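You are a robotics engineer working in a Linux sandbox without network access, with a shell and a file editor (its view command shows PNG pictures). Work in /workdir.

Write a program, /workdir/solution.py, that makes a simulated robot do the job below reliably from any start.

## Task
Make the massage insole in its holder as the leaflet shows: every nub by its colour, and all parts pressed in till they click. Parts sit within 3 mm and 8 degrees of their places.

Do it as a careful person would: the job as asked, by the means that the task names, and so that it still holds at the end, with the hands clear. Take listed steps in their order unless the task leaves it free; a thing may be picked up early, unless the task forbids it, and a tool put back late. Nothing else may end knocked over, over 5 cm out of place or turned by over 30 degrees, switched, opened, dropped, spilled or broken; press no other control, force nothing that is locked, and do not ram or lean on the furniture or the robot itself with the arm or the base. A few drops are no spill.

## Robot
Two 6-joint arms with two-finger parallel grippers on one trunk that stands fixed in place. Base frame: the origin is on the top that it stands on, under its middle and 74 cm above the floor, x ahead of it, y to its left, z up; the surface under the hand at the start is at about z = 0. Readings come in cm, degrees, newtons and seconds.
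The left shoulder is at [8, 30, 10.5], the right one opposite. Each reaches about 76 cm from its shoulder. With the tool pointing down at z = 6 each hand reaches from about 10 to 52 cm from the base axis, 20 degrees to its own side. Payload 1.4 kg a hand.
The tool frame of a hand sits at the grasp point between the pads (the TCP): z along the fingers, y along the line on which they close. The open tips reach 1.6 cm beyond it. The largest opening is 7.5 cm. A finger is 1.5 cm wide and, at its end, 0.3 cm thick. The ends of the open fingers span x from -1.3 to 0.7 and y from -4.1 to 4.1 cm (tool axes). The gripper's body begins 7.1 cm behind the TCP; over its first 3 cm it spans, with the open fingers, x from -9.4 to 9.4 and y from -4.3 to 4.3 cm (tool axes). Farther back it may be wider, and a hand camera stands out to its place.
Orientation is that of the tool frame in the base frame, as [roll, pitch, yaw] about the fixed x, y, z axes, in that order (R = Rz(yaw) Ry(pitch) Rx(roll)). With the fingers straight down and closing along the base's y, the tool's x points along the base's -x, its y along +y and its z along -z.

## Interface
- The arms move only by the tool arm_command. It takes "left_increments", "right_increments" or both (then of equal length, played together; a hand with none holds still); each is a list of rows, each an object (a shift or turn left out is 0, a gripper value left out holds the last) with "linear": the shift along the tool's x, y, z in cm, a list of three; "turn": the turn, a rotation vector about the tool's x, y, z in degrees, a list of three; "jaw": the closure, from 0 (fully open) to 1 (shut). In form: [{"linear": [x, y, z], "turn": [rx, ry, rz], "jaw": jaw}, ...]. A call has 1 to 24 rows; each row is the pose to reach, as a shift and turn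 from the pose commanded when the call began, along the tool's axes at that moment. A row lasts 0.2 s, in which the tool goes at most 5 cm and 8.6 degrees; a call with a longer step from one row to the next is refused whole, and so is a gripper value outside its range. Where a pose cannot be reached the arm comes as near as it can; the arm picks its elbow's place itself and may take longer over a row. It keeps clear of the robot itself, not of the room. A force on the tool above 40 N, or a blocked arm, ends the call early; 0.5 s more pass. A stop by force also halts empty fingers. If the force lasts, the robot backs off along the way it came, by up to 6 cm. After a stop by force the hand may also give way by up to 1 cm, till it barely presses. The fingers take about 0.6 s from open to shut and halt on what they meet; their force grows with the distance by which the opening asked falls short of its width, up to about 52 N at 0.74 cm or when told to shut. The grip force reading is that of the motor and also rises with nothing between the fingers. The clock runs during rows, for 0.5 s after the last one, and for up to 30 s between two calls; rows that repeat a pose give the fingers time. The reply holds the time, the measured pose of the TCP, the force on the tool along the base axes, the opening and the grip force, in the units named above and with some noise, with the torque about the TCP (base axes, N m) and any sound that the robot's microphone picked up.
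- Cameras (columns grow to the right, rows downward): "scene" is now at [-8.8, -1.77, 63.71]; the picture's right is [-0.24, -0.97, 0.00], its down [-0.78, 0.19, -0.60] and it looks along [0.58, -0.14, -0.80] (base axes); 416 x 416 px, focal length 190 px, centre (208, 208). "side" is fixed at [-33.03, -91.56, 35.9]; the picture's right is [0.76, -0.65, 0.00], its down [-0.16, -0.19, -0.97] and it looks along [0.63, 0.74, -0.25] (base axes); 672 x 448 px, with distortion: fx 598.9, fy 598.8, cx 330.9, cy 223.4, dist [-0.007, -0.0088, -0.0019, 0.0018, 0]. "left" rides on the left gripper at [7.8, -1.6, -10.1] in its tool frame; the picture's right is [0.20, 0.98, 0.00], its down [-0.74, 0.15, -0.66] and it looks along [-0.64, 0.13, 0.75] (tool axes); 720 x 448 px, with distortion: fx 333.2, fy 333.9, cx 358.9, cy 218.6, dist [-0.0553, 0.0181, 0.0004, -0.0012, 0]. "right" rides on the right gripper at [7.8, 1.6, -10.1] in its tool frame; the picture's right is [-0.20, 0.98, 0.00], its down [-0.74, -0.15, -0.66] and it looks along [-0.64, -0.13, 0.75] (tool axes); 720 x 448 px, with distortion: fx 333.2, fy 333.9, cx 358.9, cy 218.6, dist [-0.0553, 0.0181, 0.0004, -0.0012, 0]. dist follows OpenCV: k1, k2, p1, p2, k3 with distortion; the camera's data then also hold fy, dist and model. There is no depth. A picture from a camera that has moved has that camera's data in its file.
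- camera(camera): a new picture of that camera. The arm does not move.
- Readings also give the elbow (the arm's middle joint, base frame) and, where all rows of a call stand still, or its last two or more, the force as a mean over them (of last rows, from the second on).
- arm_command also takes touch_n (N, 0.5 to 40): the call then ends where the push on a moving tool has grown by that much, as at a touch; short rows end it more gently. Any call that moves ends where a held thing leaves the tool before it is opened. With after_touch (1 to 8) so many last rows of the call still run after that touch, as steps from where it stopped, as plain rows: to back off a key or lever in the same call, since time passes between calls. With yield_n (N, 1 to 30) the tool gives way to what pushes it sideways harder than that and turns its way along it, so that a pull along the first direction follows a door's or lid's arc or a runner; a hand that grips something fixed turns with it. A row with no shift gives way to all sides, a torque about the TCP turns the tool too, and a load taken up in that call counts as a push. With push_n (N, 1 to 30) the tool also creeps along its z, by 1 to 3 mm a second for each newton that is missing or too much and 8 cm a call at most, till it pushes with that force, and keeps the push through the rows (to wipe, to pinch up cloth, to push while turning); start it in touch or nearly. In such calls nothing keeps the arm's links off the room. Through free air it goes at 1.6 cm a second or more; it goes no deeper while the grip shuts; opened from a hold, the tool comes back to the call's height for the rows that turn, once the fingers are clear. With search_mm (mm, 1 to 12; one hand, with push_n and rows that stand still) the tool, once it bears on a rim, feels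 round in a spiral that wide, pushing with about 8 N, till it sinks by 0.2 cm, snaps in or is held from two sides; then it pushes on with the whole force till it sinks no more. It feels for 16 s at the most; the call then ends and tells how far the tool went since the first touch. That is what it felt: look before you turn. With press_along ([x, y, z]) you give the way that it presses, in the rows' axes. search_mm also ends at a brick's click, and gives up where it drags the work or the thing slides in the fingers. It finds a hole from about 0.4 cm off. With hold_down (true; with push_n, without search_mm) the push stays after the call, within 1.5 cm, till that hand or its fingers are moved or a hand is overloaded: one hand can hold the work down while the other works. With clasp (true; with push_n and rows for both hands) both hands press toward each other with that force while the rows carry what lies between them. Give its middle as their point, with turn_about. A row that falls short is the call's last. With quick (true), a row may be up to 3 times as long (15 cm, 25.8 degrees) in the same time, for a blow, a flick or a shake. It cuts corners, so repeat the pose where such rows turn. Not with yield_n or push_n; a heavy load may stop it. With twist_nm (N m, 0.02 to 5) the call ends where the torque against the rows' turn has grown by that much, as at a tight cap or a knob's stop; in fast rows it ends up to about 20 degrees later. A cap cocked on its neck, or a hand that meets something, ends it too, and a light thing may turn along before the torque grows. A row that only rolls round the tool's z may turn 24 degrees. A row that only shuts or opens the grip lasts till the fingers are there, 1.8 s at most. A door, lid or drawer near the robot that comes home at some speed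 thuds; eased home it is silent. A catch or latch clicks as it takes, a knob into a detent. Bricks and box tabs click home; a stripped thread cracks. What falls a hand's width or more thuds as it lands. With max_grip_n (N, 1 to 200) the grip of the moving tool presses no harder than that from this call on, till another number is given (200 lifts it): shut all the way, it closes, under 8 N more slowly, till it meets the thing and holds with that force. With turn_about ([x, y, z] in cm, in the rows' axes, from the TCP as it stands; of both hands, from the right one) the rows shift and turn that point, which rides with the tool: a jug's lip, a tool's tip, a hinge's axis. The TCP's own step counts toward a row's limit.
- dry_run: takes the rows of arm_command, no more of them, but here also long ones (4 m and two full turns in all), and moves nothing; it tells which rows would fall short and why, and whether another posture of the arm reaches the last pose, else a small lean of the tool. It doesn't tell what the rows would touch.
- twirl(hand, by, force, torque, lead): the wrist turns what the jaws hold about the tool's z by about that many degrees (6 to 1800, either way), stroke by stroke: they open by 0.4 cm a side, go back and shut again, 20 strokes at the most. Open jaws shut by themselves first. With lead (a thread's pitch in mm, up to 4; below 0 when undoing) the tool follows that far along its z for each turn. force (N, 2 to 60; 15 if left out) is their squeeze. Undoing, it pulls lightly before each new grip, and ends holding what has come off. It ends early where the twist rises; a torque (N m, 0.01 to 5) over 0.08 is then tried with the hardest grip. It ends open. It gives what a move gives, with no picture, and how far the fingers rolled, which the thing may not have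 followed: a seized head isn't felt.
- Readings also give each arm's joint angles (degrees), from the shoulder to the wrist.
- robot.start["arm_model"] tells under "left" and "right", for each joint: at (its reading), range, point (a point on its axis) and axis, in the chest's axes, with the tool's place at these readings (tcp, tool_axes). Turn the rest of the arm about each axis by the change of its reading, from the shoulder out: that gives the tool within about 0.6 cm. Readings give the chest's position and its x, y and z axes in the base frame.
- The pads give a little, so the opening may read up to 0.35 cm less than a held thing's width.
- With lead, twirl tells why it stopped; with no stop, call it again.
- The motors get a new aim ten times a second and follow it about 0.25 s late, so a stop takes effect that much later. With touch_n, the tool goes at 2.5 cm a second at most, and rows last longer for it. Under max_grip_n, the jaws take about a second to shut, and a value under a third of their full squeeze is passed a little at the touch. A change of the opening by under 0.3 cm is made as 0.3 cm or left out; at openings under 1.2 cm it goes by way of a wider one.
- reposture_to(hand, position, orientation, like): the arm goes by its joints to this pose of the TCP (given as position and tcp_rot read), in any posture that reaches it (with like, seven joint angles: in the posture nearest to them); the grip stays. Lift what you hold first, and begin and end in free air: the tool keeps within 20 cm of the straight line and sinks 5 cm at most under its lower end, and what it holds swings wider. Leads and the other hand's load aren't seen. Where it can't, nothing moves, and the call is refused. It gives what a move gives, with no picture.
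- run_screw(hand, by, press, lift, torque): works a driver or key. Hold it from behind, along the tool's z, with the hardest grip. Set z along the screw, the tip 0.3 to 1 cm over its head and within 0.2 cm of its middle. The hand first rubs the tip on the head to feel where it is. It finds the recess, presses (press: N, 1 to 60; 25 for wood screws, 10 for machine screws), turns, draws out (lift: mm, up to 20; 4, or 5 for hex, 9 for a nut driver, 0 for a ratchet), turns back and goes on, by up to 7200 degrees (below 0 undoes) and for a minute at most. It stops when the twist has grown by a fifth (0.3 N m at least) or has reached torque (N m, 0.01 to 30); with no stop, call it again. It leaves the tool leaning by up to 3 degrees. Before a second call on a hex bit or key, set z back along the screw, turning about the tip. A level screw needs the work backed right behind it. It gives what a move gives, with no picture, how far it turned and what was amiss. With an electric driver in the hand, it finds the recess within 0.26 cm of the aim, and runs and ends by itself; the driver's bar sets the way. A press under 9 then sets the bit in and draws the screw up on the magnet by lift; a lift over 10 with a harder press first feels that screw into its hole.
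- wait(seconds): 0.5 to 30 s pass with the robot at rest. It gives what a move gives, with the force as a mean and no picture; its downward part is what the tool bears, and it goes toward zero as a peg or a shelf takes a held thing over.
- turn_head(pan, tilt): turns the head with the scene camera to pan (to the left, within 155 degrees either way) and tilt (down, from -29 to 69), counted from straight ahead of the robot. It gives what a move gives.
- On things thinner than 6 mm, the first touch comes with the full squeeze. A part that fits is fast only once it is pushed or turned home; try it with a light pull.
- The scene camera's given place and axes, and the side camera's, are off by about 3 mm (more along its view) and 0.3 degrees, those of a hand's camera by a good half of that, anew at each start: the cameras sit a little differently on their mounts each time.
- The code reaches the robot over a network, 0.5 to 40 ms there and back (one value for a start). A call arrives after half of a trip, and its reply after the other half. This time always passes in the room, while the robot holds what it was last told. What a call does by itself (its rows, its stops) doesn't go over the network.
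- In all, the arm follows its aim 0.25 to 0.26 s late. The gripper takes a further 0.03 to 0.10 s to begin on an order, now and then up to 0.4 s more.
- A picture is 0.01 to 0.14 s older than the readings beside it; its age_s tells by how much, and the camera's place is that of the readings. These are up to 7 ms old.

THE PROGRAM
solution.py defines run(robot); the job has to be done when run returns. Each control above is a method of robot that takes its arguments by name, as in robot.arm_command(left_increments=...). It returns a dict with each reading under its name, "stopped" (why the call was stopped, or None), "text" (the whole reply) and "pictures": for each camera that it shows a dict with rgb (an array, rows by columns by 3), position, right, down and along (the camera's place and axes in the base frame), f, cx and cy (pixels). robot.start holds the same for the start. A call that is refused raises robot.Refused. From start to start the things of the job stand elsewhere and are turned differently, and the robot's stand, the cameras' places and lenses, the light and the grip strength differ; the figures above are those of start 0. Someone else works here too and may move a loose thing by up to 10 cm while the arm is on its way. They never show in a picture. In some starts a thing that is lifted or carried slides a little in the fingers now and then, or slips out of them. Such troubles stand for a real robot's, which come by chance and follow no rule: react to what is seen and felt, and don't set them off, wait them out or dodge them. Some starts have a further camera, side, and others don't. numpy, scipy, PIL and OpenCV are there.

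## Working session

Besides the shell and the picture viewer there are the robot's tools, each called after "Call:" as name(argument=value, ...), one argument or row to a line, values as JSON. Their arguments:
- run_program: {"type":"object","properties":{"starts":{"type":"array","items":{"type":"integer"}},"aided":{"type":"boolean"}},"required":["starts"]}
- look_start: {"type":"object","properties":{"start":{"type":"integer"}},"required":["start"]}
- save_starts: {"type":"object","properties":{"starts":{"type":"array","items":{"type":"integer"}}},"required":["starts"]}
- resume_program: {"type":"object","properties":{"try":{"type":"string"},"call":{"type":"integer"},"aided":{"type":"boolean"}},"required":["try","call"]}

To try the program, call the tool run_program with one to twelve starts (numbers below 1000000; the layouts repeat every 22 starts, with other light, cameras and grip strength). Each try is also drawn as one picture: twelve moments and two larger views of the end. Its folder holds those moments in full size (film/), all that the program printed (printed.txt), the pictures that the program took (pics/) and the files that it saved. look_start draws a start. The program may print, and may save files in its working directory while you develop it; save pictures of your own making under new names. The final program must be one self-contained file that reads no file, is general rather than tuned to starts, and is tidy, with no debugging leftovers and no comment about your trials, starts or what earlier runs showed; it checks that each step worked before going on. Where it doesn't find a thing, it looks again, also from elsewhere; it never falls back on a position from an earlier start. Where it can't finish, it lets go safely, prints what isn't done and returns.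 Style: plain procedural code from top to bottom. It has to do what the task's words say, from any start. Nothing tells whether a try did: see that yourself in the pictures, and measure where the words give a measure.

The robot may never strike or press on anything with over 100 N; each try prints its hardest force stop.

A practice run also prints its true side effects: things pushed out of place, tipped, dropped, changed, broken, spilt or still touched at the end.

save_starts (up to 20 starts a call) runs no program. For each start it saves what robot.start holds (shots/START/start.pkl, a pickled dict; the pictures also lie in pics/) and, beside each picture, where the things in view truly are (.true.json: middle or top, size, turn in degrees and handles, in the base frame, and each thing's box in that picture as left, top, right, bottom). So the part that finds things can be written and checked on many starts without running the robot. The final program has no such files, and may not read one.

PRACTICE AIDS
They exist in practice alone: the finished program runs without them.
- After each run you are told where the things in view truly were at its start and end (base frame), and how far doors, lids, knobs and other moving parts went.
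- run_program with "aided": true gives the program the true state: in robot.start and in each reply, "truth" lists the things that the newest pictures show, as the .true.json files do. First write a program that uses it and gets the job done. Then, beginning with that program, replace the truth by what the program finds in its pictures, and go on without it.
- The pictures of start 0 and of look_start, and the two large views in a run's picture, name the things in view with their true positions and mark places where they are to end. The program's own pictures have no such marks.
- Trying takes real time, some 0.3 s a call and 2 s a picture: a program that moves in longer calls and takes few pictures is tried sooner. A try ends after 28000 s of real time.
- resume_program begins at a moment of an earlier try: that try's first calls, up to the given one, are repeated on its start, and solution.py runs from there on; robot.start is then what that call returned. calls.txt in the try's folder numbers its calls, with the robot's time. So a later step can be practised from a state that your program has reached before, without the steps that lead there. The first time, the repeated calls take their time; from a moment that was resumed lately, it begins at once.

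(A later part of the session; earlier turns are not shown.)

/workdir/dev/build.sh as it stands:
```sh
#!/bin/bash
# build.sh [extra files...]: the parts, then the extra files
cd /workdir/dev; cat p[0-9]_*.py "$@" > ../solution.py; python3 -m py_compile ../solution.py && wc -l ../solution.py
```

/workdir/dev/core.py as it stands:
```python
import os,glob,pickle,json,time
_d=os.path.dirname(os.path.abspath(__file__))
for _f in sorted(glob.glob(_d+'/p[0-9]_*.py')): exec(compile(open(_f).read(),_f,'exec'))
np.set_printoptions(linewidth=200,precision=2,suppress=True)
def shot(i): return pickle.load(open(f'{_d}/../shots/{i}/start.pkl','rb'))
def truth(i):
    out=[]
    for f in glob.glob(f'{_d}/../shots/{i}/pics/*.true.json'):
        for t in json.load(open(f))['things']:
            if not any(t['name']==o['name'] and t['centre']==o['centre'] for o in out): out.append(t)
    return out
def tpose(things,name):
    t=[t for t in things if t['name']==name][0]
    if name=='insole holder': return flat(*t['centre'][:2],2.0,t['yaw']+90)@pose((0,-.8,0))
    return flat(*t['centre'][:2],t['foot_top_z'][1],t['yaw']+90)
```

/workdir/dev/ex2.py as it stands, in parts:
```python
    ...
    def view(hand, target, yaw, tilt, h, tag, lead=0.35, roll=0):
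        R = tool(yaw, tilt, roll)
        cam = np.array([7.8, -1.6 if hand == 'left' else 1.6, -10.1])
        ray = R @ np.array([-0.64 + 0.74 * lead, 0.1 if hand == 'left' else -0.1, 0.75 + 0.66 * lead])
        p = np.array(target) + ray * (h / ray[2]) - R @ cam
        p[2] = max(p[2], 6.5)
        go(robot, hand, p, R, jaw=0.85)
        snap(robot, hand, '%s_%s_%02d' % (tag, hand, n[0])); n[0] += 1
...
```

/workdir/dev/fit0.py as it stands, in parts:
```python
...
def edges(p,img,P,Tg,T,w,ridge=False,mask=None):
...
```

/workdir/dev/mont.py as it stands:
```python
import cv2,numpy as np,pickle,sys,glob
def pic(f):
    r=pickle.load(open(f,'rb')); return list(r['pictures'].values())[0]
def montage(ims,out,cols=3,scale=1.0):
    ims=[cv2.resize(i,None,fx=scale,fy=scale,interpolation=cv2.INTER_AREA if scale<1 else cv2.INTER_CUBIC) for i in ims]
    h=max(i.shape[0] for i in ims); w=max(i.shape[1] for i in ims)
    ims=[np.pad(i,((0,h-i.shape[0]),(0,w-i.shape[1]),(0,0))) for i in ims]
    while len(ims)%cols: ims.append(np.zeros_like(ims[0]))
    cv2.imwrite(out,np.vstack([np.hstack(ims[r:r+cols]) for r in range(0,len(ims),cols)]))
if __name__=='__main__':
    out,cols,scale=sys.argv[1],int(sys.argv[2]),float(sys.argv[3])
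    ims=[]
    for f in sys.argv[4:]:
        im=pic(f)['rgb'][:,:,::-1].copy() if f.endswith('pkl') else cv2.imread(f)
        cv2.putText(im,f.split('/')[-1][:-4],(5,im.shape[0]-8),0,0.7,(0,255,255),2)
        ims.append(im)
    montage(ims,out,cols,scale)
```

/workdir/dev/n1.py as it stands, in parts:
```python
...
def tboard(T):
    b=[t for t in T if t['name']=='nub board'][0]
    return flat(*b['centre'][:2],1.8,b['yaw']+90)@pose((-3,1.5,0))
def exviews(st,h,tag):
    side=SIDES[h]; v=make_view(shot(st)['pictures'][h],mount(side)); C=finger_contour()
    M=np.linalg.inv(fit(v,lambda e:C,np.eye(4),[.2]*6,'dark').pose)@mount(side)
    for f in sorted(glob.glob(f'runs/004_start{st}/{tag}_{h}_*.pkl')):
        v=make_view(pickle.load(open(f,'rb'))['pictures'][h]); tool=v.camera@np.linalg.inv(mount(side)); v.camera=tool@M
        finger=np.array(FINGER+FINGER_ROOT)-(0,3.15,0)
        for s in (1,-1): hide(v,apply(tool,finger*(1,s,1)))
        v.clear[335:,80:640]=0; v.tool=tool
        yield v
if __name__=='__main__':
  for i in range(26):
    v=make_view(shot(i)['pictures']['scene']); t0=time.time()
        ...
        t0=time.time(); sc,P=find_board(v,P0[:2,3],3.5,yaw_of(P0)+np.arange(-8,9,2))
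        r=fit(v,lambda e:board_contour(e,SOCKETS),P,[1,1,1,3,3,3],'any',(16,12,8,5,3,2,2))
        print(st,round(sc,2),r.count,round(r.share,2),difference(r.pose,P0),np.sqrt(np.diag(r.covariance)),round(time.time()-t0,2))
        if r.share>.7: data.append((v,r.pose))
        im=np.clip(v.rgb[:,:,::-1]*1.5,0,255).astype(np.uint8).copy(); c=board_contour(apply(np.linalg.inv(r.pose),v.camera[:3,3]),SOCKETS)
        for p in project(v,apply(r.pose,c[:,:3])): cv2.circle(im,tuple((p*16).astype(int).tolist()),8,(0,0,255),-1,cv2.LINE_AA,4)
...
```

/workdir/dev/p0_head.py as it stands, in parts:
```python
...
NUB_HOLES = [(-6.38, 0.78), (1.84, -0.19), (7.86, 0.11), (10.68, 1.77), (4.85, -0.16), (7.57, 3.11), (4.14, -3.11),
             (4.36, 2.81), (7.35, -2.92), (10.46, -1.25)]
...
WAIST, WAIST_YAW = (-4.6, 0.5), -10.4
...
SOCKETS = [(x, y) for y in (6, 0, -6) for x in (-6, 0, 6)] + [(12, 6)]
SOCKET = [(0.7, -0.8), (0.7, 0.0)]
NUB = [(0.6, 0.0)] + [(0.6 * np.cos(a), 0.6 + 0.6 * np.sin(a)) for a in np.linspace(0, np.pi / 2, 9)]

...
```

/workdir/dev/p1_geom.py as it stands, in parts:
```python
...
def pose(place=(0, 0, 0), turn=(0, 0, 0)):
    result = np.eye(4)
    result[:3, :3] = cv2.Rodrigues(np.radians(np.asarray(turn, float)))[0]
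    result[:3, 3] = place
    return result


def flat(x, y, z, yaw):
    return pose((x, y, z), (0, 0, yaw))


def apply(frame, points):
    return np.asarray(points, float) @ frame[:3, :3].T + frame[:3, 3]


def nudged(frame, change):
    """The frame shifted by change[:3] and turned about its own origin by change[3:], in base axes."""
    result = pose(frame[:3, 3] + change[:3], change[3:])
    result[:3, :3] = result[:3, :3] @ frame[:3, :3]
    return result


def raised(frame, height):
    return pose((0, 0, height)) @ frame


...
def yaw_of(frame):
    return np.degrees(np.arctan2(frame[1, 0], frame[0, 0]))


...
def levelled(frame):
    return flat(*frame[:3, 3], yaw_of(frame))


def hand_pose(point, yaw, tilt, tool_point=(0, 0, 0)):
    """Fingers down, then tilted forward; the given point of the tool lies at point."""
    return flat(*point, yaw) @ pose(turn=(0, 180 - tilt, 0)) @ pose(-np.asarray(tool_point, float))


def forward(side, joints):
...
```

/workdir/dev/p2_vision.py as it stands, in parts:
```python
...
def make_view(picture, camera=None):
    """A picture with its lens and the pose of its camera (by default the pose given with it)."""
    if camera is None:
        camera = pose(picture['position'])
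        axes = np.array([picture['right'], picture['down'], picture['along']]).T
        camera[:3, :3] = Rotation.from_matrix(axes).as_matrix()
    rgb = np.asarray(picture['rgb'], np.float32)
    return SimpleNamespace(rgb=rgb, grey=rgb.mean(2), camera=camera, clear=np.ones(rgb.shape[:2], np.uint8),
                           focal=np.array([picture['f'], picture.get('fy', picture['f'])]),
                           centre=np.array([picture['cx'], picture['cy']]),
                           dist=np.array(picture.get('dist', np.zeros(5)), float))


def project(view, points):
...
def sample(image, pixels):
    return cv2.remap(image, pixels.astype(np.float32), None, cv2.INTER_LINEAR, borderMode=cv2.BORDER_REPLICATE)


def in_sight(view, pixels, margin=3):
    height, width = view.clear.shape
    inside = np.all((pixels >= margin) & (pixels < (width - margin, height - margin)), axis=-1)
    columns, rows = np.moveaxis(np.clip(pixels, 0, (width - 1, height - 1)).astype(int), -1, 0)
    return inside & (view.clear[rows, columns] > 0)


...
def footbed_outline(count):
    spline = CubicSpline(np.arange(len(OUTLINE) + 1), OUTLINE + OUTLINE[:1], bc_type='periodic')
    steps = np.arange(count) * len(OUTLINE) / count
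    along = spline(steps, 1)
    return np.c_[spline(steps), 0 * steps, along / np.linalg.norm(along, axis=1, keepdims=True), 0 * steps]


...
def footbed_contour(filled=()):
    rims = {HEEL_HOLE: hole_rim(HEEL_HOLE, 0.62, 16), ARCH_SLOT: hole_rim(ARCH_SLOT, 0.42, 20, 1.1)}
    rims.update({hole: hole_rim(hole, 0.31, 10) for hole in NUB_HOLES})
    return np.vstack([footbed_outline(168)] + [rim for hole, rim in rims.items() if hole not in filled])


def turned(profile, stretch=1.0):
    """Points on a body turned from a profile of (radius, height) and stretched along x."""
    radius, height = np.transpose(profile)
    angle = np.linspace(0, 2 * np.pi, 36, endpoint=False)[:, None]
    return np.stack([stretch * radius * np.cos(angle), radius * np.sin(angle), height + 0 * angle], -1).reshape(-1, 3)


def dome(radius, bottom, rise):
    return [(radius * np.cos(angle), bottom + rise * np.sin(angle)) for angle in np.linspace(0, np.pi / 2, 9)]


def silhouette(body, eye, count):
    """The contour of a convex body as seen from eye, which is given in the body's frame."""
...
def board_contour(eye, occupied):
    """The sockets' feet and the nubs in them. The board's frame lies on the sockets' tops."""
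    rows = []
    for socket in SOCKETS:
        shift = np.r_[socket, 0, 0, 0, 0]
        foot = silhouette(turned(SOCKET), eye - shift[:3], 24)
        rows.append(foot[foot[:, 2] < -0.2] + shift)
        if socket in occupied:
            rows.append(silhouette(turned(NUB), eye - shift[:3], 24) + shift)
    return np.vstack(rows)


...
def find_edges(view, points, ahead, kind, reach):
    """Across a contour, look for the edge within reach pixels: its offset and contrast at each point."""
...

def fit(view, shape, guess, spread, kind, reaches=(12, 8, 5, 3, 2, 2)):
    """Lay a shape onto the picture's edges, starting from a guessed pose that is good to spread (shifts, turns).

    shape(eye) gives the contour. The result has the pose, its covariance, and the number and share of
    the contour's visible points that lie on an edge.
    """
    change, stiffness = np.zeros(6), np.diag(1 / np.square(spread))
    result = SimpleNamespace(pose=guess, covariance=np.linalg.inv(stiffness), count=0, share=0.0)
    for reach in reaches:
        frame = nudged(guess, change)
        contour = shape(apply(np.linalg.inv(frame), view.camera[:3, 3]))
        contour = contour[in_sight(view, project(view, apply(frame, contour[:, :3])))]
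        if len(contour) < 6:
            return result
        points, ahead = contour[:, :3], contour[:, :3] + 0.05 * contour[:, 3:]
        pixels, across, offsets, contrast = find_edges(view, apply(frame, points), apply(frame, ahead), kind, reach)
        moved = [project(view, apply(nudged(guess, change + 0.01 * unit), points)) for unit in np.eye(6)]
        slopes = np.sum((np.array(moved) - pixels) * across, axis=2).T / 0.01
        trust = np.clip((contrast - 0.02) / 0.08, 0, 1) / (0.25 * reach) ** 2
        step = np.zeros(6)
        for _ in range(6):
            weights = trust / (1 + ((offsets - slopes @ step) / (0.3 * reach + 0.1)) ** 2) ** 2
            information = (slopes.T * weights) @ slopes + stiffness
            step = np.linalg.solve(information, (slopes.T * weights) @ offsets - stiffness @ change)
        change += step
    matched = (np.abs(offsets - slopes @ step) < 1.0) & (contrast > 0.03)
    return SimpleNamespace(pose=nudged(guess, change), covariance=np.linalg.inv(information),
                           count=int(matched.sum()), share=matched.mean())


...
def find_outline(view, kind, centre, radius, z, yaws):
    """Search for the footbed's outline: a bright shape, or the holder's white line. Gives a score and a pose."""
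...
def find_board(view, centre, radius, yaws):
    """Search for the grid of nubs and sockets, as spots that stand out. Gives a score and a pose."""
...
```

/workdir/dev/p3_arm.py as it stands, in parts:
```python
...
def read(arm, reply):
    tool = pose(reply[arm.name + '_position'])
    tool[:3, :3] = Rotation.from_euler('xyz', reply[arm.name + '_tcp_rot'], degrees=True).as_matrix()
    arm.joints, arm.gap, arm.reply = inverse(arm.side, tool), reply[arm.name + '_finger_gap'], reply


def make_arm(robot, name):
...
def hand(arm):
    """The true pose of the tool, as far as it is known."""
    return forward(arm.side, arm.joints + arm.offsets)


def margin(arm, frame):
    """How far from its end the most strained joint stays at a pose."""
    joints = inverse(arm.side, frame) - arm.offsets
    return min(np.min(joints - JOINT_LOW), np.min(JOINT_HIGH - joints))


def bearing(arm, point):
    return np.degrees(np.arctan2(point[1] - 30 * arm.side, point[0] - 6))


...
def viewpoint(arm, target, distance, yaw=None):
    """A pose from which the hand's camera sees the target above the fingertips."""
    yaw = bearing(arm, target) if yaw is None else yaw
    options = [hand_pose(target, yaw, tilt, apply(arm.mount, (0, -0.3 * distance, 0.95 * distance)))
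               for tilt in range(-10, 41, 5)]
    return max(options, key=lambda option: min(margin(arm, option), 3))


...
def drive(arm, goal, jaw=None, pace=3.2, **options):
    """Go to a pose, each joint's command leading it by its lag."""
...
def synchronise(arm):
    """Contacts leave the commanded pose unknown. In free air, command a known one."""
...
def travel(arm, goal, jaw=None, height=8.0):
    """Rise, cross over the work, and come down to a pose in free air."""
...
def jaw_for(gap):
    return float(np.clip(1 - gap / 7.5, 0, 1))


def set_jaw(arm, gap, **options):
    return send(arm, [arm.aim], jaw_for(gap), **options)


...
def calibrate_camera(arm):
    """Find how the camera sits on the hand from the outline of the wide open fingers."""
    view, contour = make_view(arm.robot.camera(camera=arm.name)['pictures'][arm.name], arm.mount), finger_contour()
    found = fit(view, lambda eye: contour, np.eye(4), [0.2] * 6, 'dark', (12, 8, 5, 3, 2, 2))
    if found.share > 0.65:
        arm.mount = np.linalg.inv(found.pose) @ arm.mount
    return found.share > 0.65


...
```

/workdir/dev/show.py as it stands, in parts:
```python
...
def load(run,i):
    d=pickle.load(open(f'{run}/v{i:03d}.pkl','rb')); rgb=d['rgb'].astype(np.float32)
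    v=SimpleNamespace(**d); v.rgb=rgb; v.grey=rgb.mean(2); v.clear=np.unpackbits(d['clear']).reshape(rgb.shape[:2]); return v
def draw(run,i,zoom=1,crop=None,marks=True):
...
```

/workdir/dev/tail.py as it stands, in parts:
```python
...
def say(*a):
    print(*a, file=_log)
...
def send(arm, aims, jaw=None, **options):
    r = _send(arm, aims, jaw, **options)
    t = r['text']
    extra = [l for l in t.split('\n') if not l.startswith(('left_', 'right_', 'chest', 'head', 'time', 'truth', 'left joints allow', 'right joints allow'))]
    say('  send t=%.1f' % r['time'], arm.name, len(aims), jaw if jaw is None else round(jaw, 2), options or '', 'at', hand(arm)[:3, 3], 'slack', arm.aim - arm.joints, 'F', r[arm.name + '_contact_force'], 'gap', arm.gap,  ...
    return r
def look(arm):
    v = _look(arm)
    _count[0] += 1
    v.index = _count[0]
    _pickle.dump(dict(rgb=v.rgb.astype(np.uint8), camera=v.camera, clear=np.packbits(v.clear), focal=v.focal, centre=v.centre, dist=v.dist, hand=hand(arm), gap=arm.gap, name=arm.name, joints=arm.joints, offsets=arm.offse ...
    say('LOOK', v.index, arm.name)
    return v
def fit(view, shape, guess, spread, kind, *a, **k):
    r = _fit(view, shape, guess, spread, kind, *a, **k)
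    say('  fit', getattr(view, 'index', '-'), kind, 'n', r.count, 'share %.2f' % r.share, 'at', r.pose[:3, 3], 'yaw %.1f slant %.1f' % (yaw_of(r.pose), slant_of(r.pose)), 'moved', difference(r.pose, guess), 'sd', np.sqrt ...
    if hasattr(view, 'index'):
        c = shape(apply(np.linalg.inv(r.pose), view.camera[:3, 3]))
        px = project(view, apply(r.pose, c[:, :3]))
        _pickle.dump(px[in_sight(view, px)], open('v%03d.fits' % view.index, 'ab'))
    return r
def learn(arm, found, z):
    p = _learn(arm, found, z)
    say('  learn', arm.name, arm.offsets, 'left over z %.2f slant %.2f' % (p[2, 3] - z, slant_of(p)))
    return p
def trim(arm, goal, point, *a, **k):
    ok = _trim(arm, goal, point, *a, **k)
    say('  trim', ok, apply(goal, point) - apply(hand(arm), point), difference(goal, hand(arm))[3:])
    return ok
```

View /workdir/tmp/a.png

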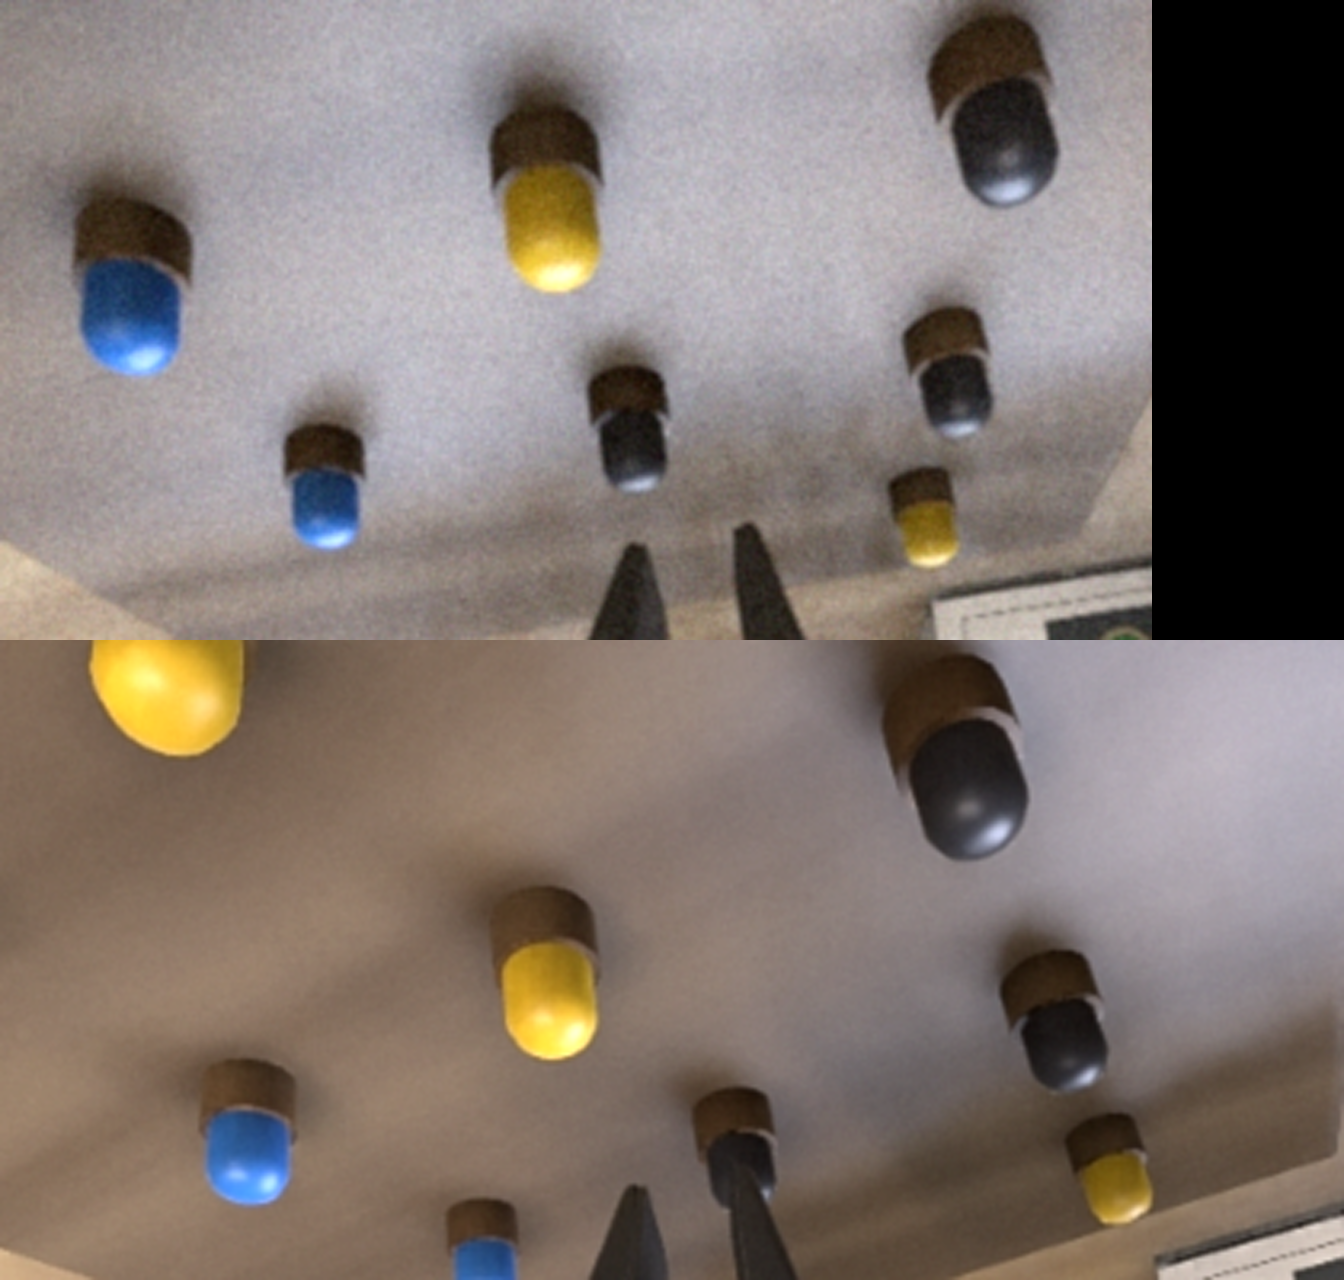

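```bash
cd /workdir; python3 - <<'E'
p='/workdir/dev/n1.py'; s=open(p).read()
s=s.replace("""    b=[t for t in T if t['name']=='nub board'][0]
    return flat(*b['centre'][:2],1.8,b['yaw']+90)@pose((-3,1.5,0))""","""    N=[t for t in T if 'massage nub' in t['name']]; yaw=N[0]['yaw']+90
    if len(N)<10: return flat(0,0,1.8,0)
    return flat(*np.mean([t['centre'][:2] for t in N],0),1.8,yaw)@pose((-1.2,-.6,0))""")
open(p,'w').write(s)
E
python3 dev/n1.py
```

```text
0 0.99 [-0.02  0.51 -1.  ] 0.23 | 1 1.0 [-0.45  0.76  2.  ] 0.2 | 2 1.0 [-0.43  0.19  1.  ] 0.18 | 3 1.0 [ 0.21 -0.    1.  ] 0.22 | 4 0.99 [ 0.15  0.4  -1.  ] 0.22 | 5 1.0 [-0.97  0.24 -1.  ] 0.18 | 6 1.0 [-0.58  0.86  0.  ] 0.17 | 7 0.8 [0.9  0.27 0.  ] 0.18 | 8 1.0 [ 27.25 -18.75  -3.  ] 0.21 | 9 0.99 [-0.35 -0.3  -2.  ] 0.22 | 10 0.99 [-0.25  1.    3.  ] 0.22 | 11 0.99 [ 0.57  0.32 -1.  ] 0.21 | 12 0.99 [ 0.47 -0.09  0.  ] 0.22 | 13 1.0 [-0.7   0.77 -1.  ] 0.22 | 14 0.99 [ 0.3   0.36 -1.  ] 0.18 | 15 0.99 [0.65 1.22 0.  ] 0.18 | 16 1.0 [-0.26  0.86  2.  ] 0.17 | 17 0.99 [0.2  0.54 0.  ] 0.17 | 18 1.0 [ 0.05  0.17 -2.  ] 0.19 | 19 1.0 [-0.4   1.03 -2.  ] 0.17 | 20 1.0 [0.25 1.   0.  ] 0.17 | 21 1.0 [-0.51  0.11  0.  ] 0.18 | 22 1.0 [-0.77  0.51 -1.  ] 0.18 | 23 1.0 [ 0.3   0.76 -1.  ] 0.2 | 24 1.0 [-0.18 -0.06  1.  ] 0.18 | 25 1.0 [-1.04  1.    1.  ] 0.19 | 
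0 0.92 251 0.77 [-0.31 -1.28  0.23 -2.39  0.95 -1.89] [0.01 0.01 0.02 0.15 0.14 0.05] 0.18
0 0.82 218 0.73 [-0.29 -1.09  0.1  -2.25  0.61 -1.97] [0.01 0.01 0.01 0.12 0.1  0.04] 0.24
0 0.85 226 0.71 [-0.21 -1.07  0.35 -2.26  0.11 -2.53] [0.01 0.01 0.01 0.1  0.09 0.04] 0.17
0 0.7 176 0.75 [-0.22 -1.14  0.26 -2.83  1.46 -1.79] [0.01 0.01 0.02 0.16 0.14 0.06] 0.18
0 0.83 226 0.68 [-0.22 -1.28  0.16 -3.03  0.11 -2.25] [0.   0.01 0.01 0.12 0.13 0.04] 0.19
0 0.74 167 0.75 [-0.13 -1.02  0.35 -4.36  0.49 -1.7 ] [0.01 0.01 0.02 0.19 0.15 0.06] 0.16
0 0.64 130 0.66 [-0.12 -0.61  0.22 -4.61  1.03 -1.83] [0.01 0.01 0.01 0.17 0.13 0.05] 0.24
0 0.76 121 0.48 [-0.84 -1.14 -0.17  2.04  1.25 -2.32] [0.01 0.01 0.01 0.1  0.09 0.07] 0.21
0 0.68 141 0.48 [-0.17 -0.73 -0.07 -7.4  -0.17 -3.02] [0.01 0.01 0.01 0.11 0.08 0.06] 0.2
0 0.66 193 0.63 [-0.21 -0.63  0.39 -1.98 -0.08 -2.68] [0.   0.01 0.01 0.06 0.05 0.04] 0.19
0 0.73 203 0.67 [-0.02 -0.79  0.38 -2.16 -0.28 -2.48] [0.   0.01 0.01 0.07 0.07 0.04] 0.17
3 0.7 208 0.81 [-0.98 -1.11  0.07 -0.56  5.23 -2.3 ] [0.01 0.01 0.03 0.16 0.14 0.05] 0.17
3 0.77 185 0.77 [-0.62 -0.84  0.14 -0.45  5.24 -2.52] [0.01 0.01 0.02 0.14 0.12 0.05] 0.19
3 0.74 125 0.49 [-0.53 -0.96 -1.51 -3.95 -3.22 -3.03] [0.02 0.01 0.03 0.15 0.15 0.07] 0.28
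3 0.67 103 0.46 [-0.92 -0.98 -1.19  2.62 -4.52 -3.63] [0.01 0.01 0.03 0.29 0.29 0.09] 0.25
3 0.84 222 0.76 [-0.61 -0.99 -0.18 -0.29  4.93 -2.78] [0.   0.01 0.01 0.14 0.1  0.04] 0.22
3 0.75 178 0.67 [-0.67 -1.2   0.07 -2.14  4.31 -2.14] [0.01 0.01 0.02 0.14 0.12 0.04] 0.21
3 0.68 151 0.68 [-0.45 -1.    0.17 -2.54  4.47 -2.24] [0.01 0.01 0.01 0.12 0.09 0.04] 0.18
3 0.58 134 0.53 [-0.59 -0.59 -1.06  3.24  4.4  -2.64] [0.01 0.01 0.01 0.11 0.08 0.06] 0.19
3 0.61 165 0.62 [-0.16 -0.76 -0.98 -0.97  1.87 -2.2 ] [0.01 0.01 0.01 0.08 0.08 0.05] 0.19
3 0.53 61 0.25 [-2.5  -0.11  0.85  0.66  1.55 -1.73] [0.01 0.01 0.02 0.13 0.11 0.07] 0.18
3 0.63 107 0.39 [-1.34 -0.44  0.23  0.86 -0.69  1.16] [0.01 0.01 0.01 0.11 0.1  0.07] 0.23
```

View /workdir/tmp/a.png

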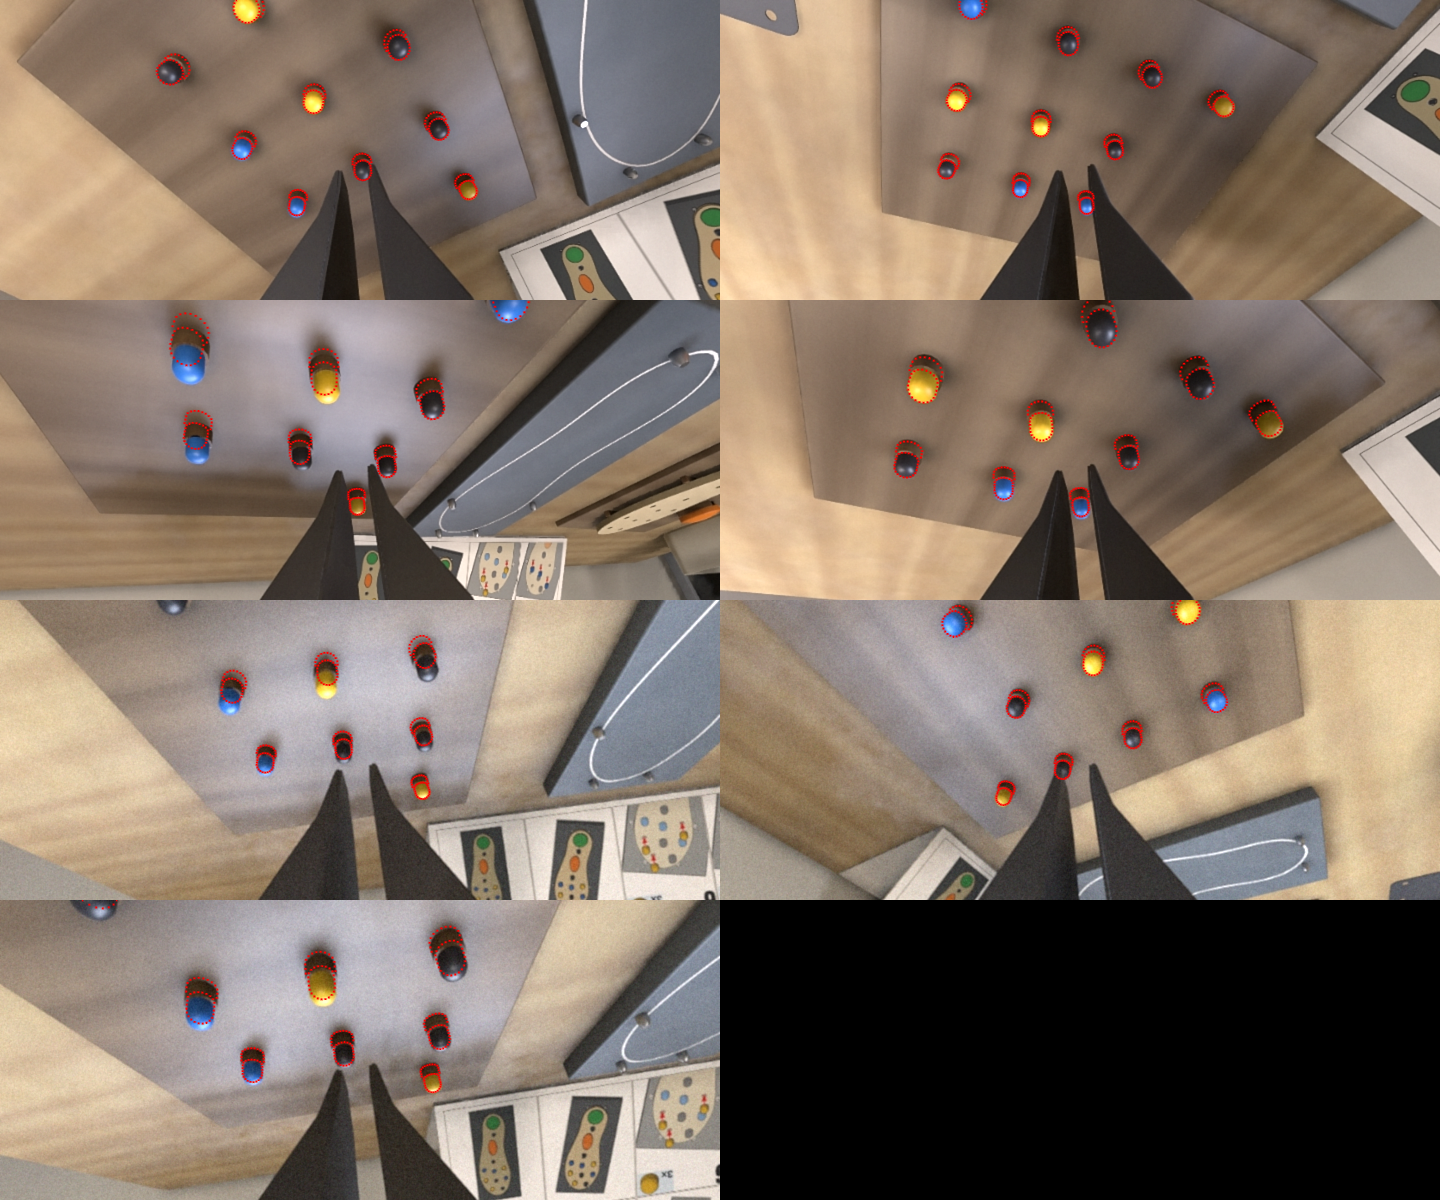

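```bash
cd /workdir; python3 - <<'E'
p='/workdir/dev/p2_vision.py'; s=open(p).read()
s=s.replace('''def fit(view, shape, guess, spread, kind, reaches=(12, 8, 5, 3, 2, 2)):
    """Lay a shape onto the picture's edges, starting from a guessed pose that is good to spread (shifts, turns).

    shape(eye) gives the contour. The result has the pose, its covariance, and the number and share of
    the contour's visible points that lie on an edge.
    """''','''def slide(view, pixels, across, kind, reach):
    """Shift a contour as a whole, by up to reach pixels, to where it lies best on edges. Gives shift and score."""
    shifts = np.stack(np.meshgrid(*[np.arange(-reach, reach + 1)] * 2), -1).reshape(-1, 1, 2)
    rise = sample(view.soft, pixels + shifts + 1.5 * across) - sample(view.soft, pixels + shifts - 1.5 * across)
    response = {'bright': -rise.mean(2), 'dark': rise.mean(2), 'any': np.sqrt(np.mean(rise ** 2, 2))}[kind]
    scores = np.tanh(response / 0.25).mean(1)
    best = np.argmax(scores * (1 - 0.15 * np.sum(shifts[:, 0] ** 2, 1) / reach ** 2))
    return shifts[best, 0], scores[best]


def fit(view, shape, guess, spread, kind, reaches=(12, 8, 5, 3, 2, 2), slides=0):
    """Lay a shape onto the picture's edges, starting from a guessed pose that is good to spread (shifts, turns).

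    shape(eye) gives a list of contours. In the first rounds (slides) each of them is matched as a whole.
    The result has the pose, its covariance, and the number and share of the visible points that lie on an edge.
    """''')
s=s.replace('''    for reach in reaches:
        frame = nudged(guess, change)
        contour = shape(apply(np.linalg.inv(frame), view.camera[:3, 3]))
        contour = contour[in_sight(view, project(view, apply(frame, contour[:, :3])))]
        if len(contour) < 6:
            return result
        points, ahead = contour[:, :3], contour[:, :3] + 0.05 * contour[:, 3:]
        pixels, across, offsets, contrast = find_edges(view, apply(frame, points), apply(frame, ahead), kind, reach)
''','''    for turn, reach in enumerate(reaches):
        frame = nudged(guess, change)
        contours = shape(apply(np.linalg.inv(frame), view.camera[:3, 3]))
        rows = np.vstack([np.c_[contour, np.full(len(contour), index)] for index, contour in enumerate(contours)])
        rows = rows[in_sight(view, project(view, apply(frame, rows[:, :3])))]
        if len(rows) < 6:
            return result
        points, ahead = rows[:, :3], rows[:, :3] + 0.05 * rows[:, 3:6]
        pixels, across, offsets, contrast = find_edges(view, apply(frame, points), apply(frame, ahead), kind, reach)
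        for index in np.unique(rows[:, 6]) if turn < slides else []:
            part = rows[:, 6] == index
            shift, score = slide(view, pixels[part], across[part], kind, reach)
            offsets[part], contrast[part] = across[part] @ shift, score * 0.15 * part.sum() / len(contours[int(index)])
''')
s=s.replace("return SimpleNamespace(rgb=rgb, grey=rgb.mean(2), camera=camera, clear=np.ones(rgb.shape[:2], np.uint8),","return SimpleNamespace(rgb=rgb, grey=rgb.mean(2), soft=cv2.GaussianBlur(np.log(rgb + 10), (0, 0), 1.0),\n                           camera=camera, clear=np.ones(rgb.shape[:2], np.uint8),")
s=s.replace('''    rows = []
    for socket in SOCKETS:
        shift = np.r_[socket, 0, 0, 0, 0]
        foot = silhouette(turned(SOCKET), eye - shift[:3], 24)
        rows.append(foot[foot[:, 2] < -0.2] + shift)
        if socket in occupied:
            rows.append(silhouette(turned(NUB), eye - shift[:3], 24) + shift)
    return np.vstack(rows)''','''    contours = []
    for socket in SOCKETS:
        shift = np.r_[socket, 0, 0, 0, 0]
        foot = silhouette(turned(SOCKET), eye - shift[:3], 24)
        top = silhouette(turned(NUB), eye - shift[:3], 24) if socket in occupied else np.zeros((0, 6))
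        contours.append(np.vstack([foot[foot[:, 2] < -0.2], top]) + shift)
    return contours''')
s=s.replace("    return np.vstack([footbed_outline(168)] + [rim for hole, rim in rims.items() if hole not in filled])","    return [footbed_outline(168)] + [rim for hole, rim in rims.items() if hole not in filled]")
open(p,'w').write(s)
p='/workdir/dev/p3_arm.py'; s=open(p).read()
s=s.replace("fit(view, lambda eye: contour, np.eye(4)","fit(view, lambda eye: [contour], np.eye(4)")
open(p,'w').write(s)
p='/workdir/dev/tail.py'; s=open(p).read()
s=s.replace("c = shape(apply(np.linalg.inv(r.pose), view.camera[:3, 3]))","c = np.vstack(shape(apply(np.linalg.inv(r.pose), view.camera[:3, 3])))")
open(p,'w').write(s)
p='/workdir/dev/show.py'; s=open(p).read()
s=s.replace("v.grey=rgb.mean(2);","v.grey=rgb.mean(2); v.soft=cv2.GaussianBlur(np.log(rgb+10),(0,0),1.0);")
open(p,'w').write(s)
p='/workdir/dev/n1.py'; s=open(p).read()
s=s.replace("lambda e:C,","lambda e:[C],").replace("for i in range(26):","for i in range(0):").replace("(16,12,8,5,3,2,2))","(20,10,4,3,2,2),2)").replace("c=board_contour(apply(np.linalg.inv(r.pose),v.camera[:3,3]),SOCKETS)","c=np.vstack(board_contour(apply(np.linalg.inv(r.pose),v.camera[:3,3]),SOCKETS))").replace("r.share>.7","r.share>.6")
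open(p,'w').write(s)
E
python3 dev/n1.py
cat > dev/n2.py <<'E'
from core import *
import core
from scipy.optimize import least_squares
data=pickle.load(open('tmp/nubviews.pkl','rb'))
# per view: pose; per start and socket: nub offset; shared: shape
def bodies(x):
    r,h,rise,rs,hs,b=x
    return turned([(r,b)]+dome(r,h,rise)),turned([(rs,-hs),(rs,0)])
x=np.array([.6,.6,.6,.7,.8,0.]); poses=[p for v,p in data]; off=np.zeros((2,10,2)); sid=[0 if i<11 else 1 for i in range(len(data))]
def rows(x,eye,o):
    nb,sb=bodies(x); out=[]
    for k,s in enumerate(SOCKETS):
        sh=np.r_[s,0,0,0,0]; f=silhouette(sb,eye-sh[:3],24); f=f[f[:,2]<-.25*x[4]]
        out.append(np.c_[f+sh,np.full(len(f),-1)]); sh=sh+np.r_[o[k],0,0,0,0]
        out.append(np.c_[silhouette(nb,eye-sh[:3],24)+sh,np.full(24,k)])
    return np.vstack(out)
for it in range(6):
    n=6+40+6*len(data); H=np.diag(np.r_[[1/.1**2]*5,1e8,[1/.05**2]*40,[.1]*(6*len(data))]); g=np.zeros(n); g[6:46]=-off.ravel()/.05**2; sh=[]
    for i,(v,_) in enumerate(data):
        P=poses[i]; eye=apply(np.linalg.inv(P),v.camera[:3,3]); R=rows(x,eye,off[sid[i]]); R=R[in_sight(v,project(v,apply(P,R[:,:3])))]
        px,ac,o,c=find_edges(v,apply(P,R[:,:3]),apply(P,R[:,:3]+.05*R[:,3:6]),'any',3)
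        J=np.zeros((len(R),n)); nub=R[:,6]>=0; cen=np.round((R[:,:2])/6)*6; cen[nub]+=off[sid[i]][R[nub,6].astype(int)]; rad=R[:,:2]-cen; z=R[:,2]
        def d(dp): return np.sum((project(v,apply(P,R[:,:3]+.01*dp))-px)*ac,1)/.01
        Z=np.array([0,0,1.]); rr=np.c_[rad,0*z]
        J[:,0]=d(rr/x[0])*nub; J[:,1]=d(np.outer(np.clip(z/x[1],0,1),Z))*nub; J[:,2]=d(np.outer(np.clip((z-x[1])/x[2],0,1),Z))*nub
        J[:,3]=d(rr/x[3])*~nub; J[:,4]=d(np.outer(z/x[4],Z))*~nub
        for a in (0,1):
            s=d(np.tile(np.eye(3)[a],(len(R),1))); J[np.where(nub)[0],6+20*sid[i]+2*R[nub,6].astype(int)+a]=s[nub]
        for a in range(6): J[:,46+6*i+a]=np.sum((project(v,apply(nudged(P,.01*np.eye(6)[a]),R[:,:3]))-px)*ac,1)/.01
        w=np.clip((c-.02)/.08,0,1)/(1+o**2)**2*2; H+=(J.T*w)@J; g+=(J.T*w)@o; sh.append(np.mean((np.abs(o)<1)&(c>.03)))
    dx=np.linalg.solve(H,g); x+=dx[:6]; off+=dx[6:46].reshape(2,10,2); poses=[nudged(p,dx[46+6*i:52+6*i]) for i,p in enumerate(poses)]
    print(it,np.round(x,3).tolist(),np.mean(sh))
print(off.reshape(2,-1)); print(np.array(sh))
E
python3 dev/n2.py
```

```text
0 0.92 251 0.77 [-0.31 -1.28  0.23 -2.39  0.94 -1.89] [0.01 0.01 0.02 0.15 0.14 0.05] 0.3
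0 0.82 218 0.73 [-0.29 -1.09  0.1  -2.25  0.61 -1.97] [0.01 0.01 0.01 0.12 0.1  0.04] 0.35
0 0.85 220 0.69 [-0.21 -1.07  0.35 -2.28  0.09 -2.53] [0.01 0.01 0.01 0.1  0.09 0.04] 0.38
0 0.7 178 0.76 [-0.22 -1.14  0.26 -2.63  1.29 -1.76] [0.01 0.01 0.02 0.17 0.15 0.07] 0.32
0 0.83 225 0.68 [-0.22 -1.28  0.16 -3.04  0.1  -2.25] [0.   0.01 0.01 0.12 0.13 0.04] 0.35
0 0.74 168 0.76 [-0.13 -1.02  0.35 -4.35  0.49 -1.7 ] [0.01 0.01 0.02 0.19 0.16 0.06] 0.31
0 0.64 130 0.66 [-0.12 -0.61  0.22 -4.6   1.03 -1.83] [0.01 0.01 0.01 0.17 0.13 0.05] 0.3
0 0.76 169 0.67 [-0.64 -1.03  0.17 -2.9   1.38 -2.18] [0.01 0.   0.01 0.08 0.07 0.05] 0.32
0 0.68 190 0.63 [-0.16 -0.71  0.31 -1.9  -0.74 -2.88] [0.01 0.01 0.01 0.08 0.07 0.05] 0.34
0 0.66 175 0.58 [-0.19 -0.59  0.35 -1.78 -0.72 -3.04] [0.01 0.01 0.01 0.07 0.06 0.04] 0.3
0 0.73 203 0.67 [-0.02 -0.79  0.38 -2.17 -0.25 -2.48] [0.   0.01 0.01 0.07 0.07 0.04] 0.37
3 0.7 207 0.8 [-0.98 -1.11  0.07 -0.56  5.23 -2.3 ] [0.01 0.01 0.03 0.16 0.14 0.05] 0.33
3 0.77 185 0.77 [-0.62 -0.84  0.14 -0.46  5.24 -2.52] [0.01 0.01 0.02 0.14 0.12 0.05] 0.33
3 0.74 209 0.77 [-0.47 -1.03 -0.43 -0.57  4.57 -2.45] [0.01 0.01 0.02 0.1  0.09 0.05] 0.35
3 0.67 177 0.76 [-0.73 -1.07 -0.18 -1.78  5.24 -2.34] [0.01 0.01 0.02 0.16 0.13 0.06] 0.32
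3 0.84 222 0.76 [-0.61 -0.99 -0.18 -0.29  4.93 -2.78] [0.   0.01 0.01 0.14 0.1  0.04] 0.38
3 0.75 178 0.67 [-0.67 -1.2   0.07 -2.13  4.3  -2.14] [0.01 0.01 0.02 0.14 0.12 0.04] 0.32
3 0.68 151 0.68 [-0.45 -1.    0.17 -2.54  4.47 -2.24] [0.01 0.01 0.01 0.12 0.09 0.04] 0.21
3 0.58 162 0.62 [-0.56 -0.61 -0.76  0.16  4.71 -2.48] [0.01 0.01 0.01 0.1  0.08 0.06] 0.23
3 0.61 168 0.62 [-0.18 -0.76 -0.83 -1.03  2.91 -2.19] [0.01 0.01 0.01 0.08 0.09 0.05] 0.35
3 0.53 177 0.67 [-0.06 -0.72 -0.9  -0.75  3.06 -2.03] [0.01 0.01 0.01 0.07 0.07 0.05] 0.24
3 0.63 204 0.67 [-0.11 -0.98 -0.43 -0.6   3.91 -2.39] [0.01 0.01 0.01 0.08 0.06 0.04] 0.24
0 [0.602, 0.718, 0.478, 0.731, 0.826, 0.0] 0.6836520550580522
1 [0.603, 0.759, 0.446, 0.743, 0.86, 0.0] 0.8305149157038081
2 [0.604, 0.769, 0.444, 0.746, 0.883, 0.0] 0.8908605711448914
3 [0.604, 0.763, 0.46, 0.747, 0.896, 0.0] 0.909778146432148
4 [0.604, 0.755, 0.476, 0.747, 0.902, 0.0] 0.9159025291069359
5 [0.605, 0.747, 0.492, 0.747, 0.904, 0.0] 0.9183178424035723
[[ 0.02  0.    0.02  0.    0.02  0.    0.02 -0.01  0.01 -0.    0.02 -0.    0.01  0.    0.01  0.   -0.01  0.01  0.02  0.  ]
 [ 0.01 -0.    0.01  0.    0.02  0.    0.01  0.01  0.   -0.    0.02  0.    0.01  0.01  0.   -0.   -0.02  0.01 -0.02 -0.01]]
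[0.85 0.89 0.91 0.96 0.81 0.92 0.95 0.97 0.96 0.88 0.91 0.91 0.93 0.94 0.88 0.88 0.92 0.94 0.96 0.95 0.95]
```

```bash
cd /workdir; python3 - <<'E'
p='/workdir/dev/p0_head.py'; s=open(p).read()
s=s.replace("SOCKET = [(0.7, -0.8), (0.7, 0.0)]","SOCKET = [(0.75, -0.9), (0.75, 0.0)]").replace("(0.6 * np.cos(a), 0.6 + 0.6 * np.sin(a))","(0.6 * np.cos(a), 0.74 + 0.48 * np.sin(a))")
s+="FINGER_CORNER = (0.62, 0.0, 1.58)\n"
open(p,'w').write(s)
E
cat > dev/ex5.py <<'E'

def tpose(things, name):
    t = [t for t in things if t['name'] == name][0]
    if name == 'insole holder': return flat(*t['centre'][:2], 2.0, t['yaw'] + 90) @ pose((0, -.8, 0))
    return flat(*t['centre'][:2], t['foot_top_z'][1], t['yaw'] + 90)

def make_thing(rough, shape, kind, search):
    return SimpleNamespace(rough=rough, z=rough[2, 3], shape=shape, kind=kind, search=search, seen={})

def where(arm, thing):
    if arm.name not in thing.seen:
        return thing.rough
    joints, local = thing.seen[arm.name]
    return forward(arm.side, joints + arm.offsets) @ local

def sight(arm, thing, view=None):
    view = view or look(arm)
    guess = where(arm, thing)
    if arm.name not in thing.seen:
        score, guess = thing.search(view, guess[:2, 3], 4, yaw_of(guess) + np.arange(-8, 9, 2))
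        say('score', score)
        found = fit(view, thing.shape, guess, [1, 1, 1, 3, 3, 3], thing.kind, (22, 14, 10, 6, 4, 2, 2), thing.slides)
    else:
        found = fit(view, thing.shape, guess, [.5, .5, .5, 1, 1, 1], thing.kind, (16, 8, 5, 3, 2, 2), 1)
    if found.share > 0.6:
        thing.seen[arm.name] = arm.joints, np.linalg.inv(hand(arm)) @ found.pose
        learn(arm, found, thing.z)
    return where(arm, thing)

def grip_pose(seat, yaw, tilt, clearance):
    return hand_pose(apply(flat(*seat, yaw), (0.01 * tilt - 0.52, 0, clearance)), yaw, tilt, FINGER_CORNER)

def run(robot):
    left, right = make_arm(robot, 'left'), make_arm(robot, 'right')
    view = make_view(robot.camera(camera='scene')['pictures']['scene'])
    filled, occupied = [], list(SOCKETS)
    wide = np.arange(-42, 43, 3)
    holder = make_thing(find_outline(view, 'line', (32, 0), 45, 2.0, wide)[1], lambda e: [footbed_outline(168) * [.99, .985, 1, 1, 1, 1]], 'line', lambda v, c, r, y: find_outline(v, 'line', c, r, 2.0, y))
    bed = make_thing(find_outline(view, 'bright', (32, 0), 45, 2.5, wide)[1], lambda e: footbed_contour(filled), 'bright', lambda v, c, r, y: find_outline(v, 'bright', c, r, bed.z, y))
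    board = make_thing(find_board(view, (30, 0), 50, wide)[1], lambda e: board_contour(e, occupied), 'any', find_board)
    holder.slides = bed.slides = 0; board.slides = 2
    for arm in (left, right):
        synchronise(arm)
        calibrate_camera(arm)
    arm = left if holder.rough[1, 3] > 0 else right
    tilt = max(range(0, 30, 2), key=lambda t: min(3, *[margin(arm, raised(f @ grip_pose((*WAIST, -.8), WAIST_YAW, t, .15), 4)) for f in (bed.rough, raised(holder.rough, .8))]))
    grasp = grip_pose((*WAIST, -.8), WAIST_YAW, tilt, .17)
    travel(arm, viewpoint(arm, holder.rough[:3, 3], 27), height=11); sight(arm, holder)
    travel(arm, viewpoint(arm, bed.rough[:3, 3], 27), height=11); sight(arm, bed)
    travel(arm, raised(where(arm, bed) @ grasp, 2.5))
    goal = sight(arm, bed) @ grasp
    drive(arm, goal, pace=1.2)
    trim(arm, goal, (0, 0, 1.6), 0.2, 0.1)
    held = np.linalg.inv(hand(arm)) @ where(arm, bed)
    set_jaw(arm, 0, max_grip_n=20)
    drive(arm, raised(hand(arm), 5), pace=1.5)
    def in_hand(view, held):
        k0 = arm.gap / 6.3
        rs = [(fit(view, lambda e: [c * (1, k, 1, 1, k, 1) for c in footbed_contour()], hand(arm) @ held, [.3, .3, .3, 2, 2, 2], 'bright'), k) for k in k0 + np.array([0, .015, .03, .045])]
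        r, k = max(rs, key=lambda a: a[0].count); say('k', k, k0)
        cv2.fillPoly(view.clear, [project(view, apply(r.pose, footbed_outline(60)[:, :3] * (1.02, k + .03, 1))).astype(np.int32)], 0)
        return np.linalg.inv(hand(arm)) @ r.pose
    for dy, dz in ((8 * arm.side, 3), (0, 1.6)):
        travel(arm, pose((0, dy, dz)) @ where(arm, holder) @ pose((0, 0, 0.8)) @ np.linalg.inv(held), height=7.5)
        view = look(arm)
        held = in_hand(view, held)
        if dy: sight(arm, holder, view)
    goal = where(arm, holder) @ pose((0, 0, 0.8)) @ np.linalg.inv(held)
    trim(arm, raised(goal, 1.6), held[:3, 3], 0.05, 0.4)
    drive(arm, raised(goal, -0.2), pace=0.5)
    look(arm)
    set_jaw(arm, 7.5)
    drive(arm, raised(hand(arm), 4), pace=1.5)
    bed.z = 2.8; bed.rough = raised(where(arm, holder), .8); bed.seen = {}
    if arm is left:
        travel(left, hand_pose((28, 32, 14), 0, 10), height=11)
    arm = right
    travel(arm, viewpoint(arm, bed.rough[:3, 3], 27), height=11); sight(arm, bed)
    travel(arm, viewpoint(arm, board.rough[:3, 3], 27), height=11); sight(arm, board)
    for hole, socket, method in zip(NUB_HOLES, [(0, 6), (6, 6), (6, 0), (-6, -6)], range(4)):
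        say('NUB', hole, socket)
        def at(frame, spot, t):
            p = apply(frame, (*spot, 0))
            yaw = bearing(arm, p) + (60 if np.hypot(p[0] - 6, p[1] + 30) < 24 else 0) * np.sign(-bearing(arm, p))
            return np.linalg.inv(frame) @ grip_pose(p, yaw, t, .17)
        tilt = max(range(0, 36, 2), key=lambda t: min(3, *[margin(arm, raised(f @ at(f, s, t), 3)) for f, s in ((where(arm, bed), hole), (where(arm, board), socket))]))
        say('tilt', tilt)
        grasp = at(levelled(where(arm, board)), socket, tilt)
        travel(arm, raised(where(arm, board) @ grasp, 2), jaw_for(2.6))
        goal = sight(arm, board) @ grasp
        drive(arm, goal, pace=1.0)
        goal = sight(arm, board) @ grasp
        trim(arm, goal, FINGER_CORNER, 0.12, 0.08)
        set_jaw(arm, 0, max_grip_n=[25, 200, 25, 200][method])
        held = np.linalg.inv(hand(arm)) @ sight(arm, board) @ pose((*socket, 0))
        say('held', held[:3, 3], 'wanted', (np.linalg.inv(grasp) @ pose((*socket, 0)))[:3, 3])
        occupied.remove(socket)
        drive(arm, raised(hand(arm), 3), pace=1.0)
        look(arm)
        def place():
            frame = where(arm, bed)
            g = frame @ at(frame, hole, tilt)
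            return pose(apply(frame, (*hole, 0)) - apply(g, held[:3, 3])) @ g
        travel(arm, raised(place(), 2.2))
        sight(arm, bed)
        drive(arm, raised(place(), 1.1), pace=0.6)
        sight(arm, bed)
        trim(arm, raised(place(), 1.1), held[:3, 3], 0.05, 0.2)
        look(arm)
        down = (hand(arm)[:3, :3].T @ (0, 0, -1)).tolist()
        if method < 2:
            r = send(arm, [arm.aim] * 2, push_n=15, search_mm=5, press_along=down)
        else:
            drive(arm, raised(place(), -0.3), pace=0.3)
        say('seat', apply(np.linalg.inv(where(arm, bed)) @ hand(arm), held[:3, 3]) - (*hole, 0))
        sight(arm, bed)
        say('seat', apply(np.linalg.inv(where(arm, bed)) @ hand(arm), held[:3, 3]) - (*hole, 0))
        if method >= 2:
            r = send(arm, [arm.aim] * 8, push_n=20)
            say('seat', apply(np.linalg.inv(where(arm, bed)) @ hand(arm), held[:3, 3]) - (*hole, 0))
        set_jaw(arm, 2.2)
        filled.append(hole)
        drive(arm, raised(hand(arm), 3), pace=1.0)
        sight(arm, bed)
E
dev/build.sh tail.py ex5.py
```

```text
752 ../solution.py
```

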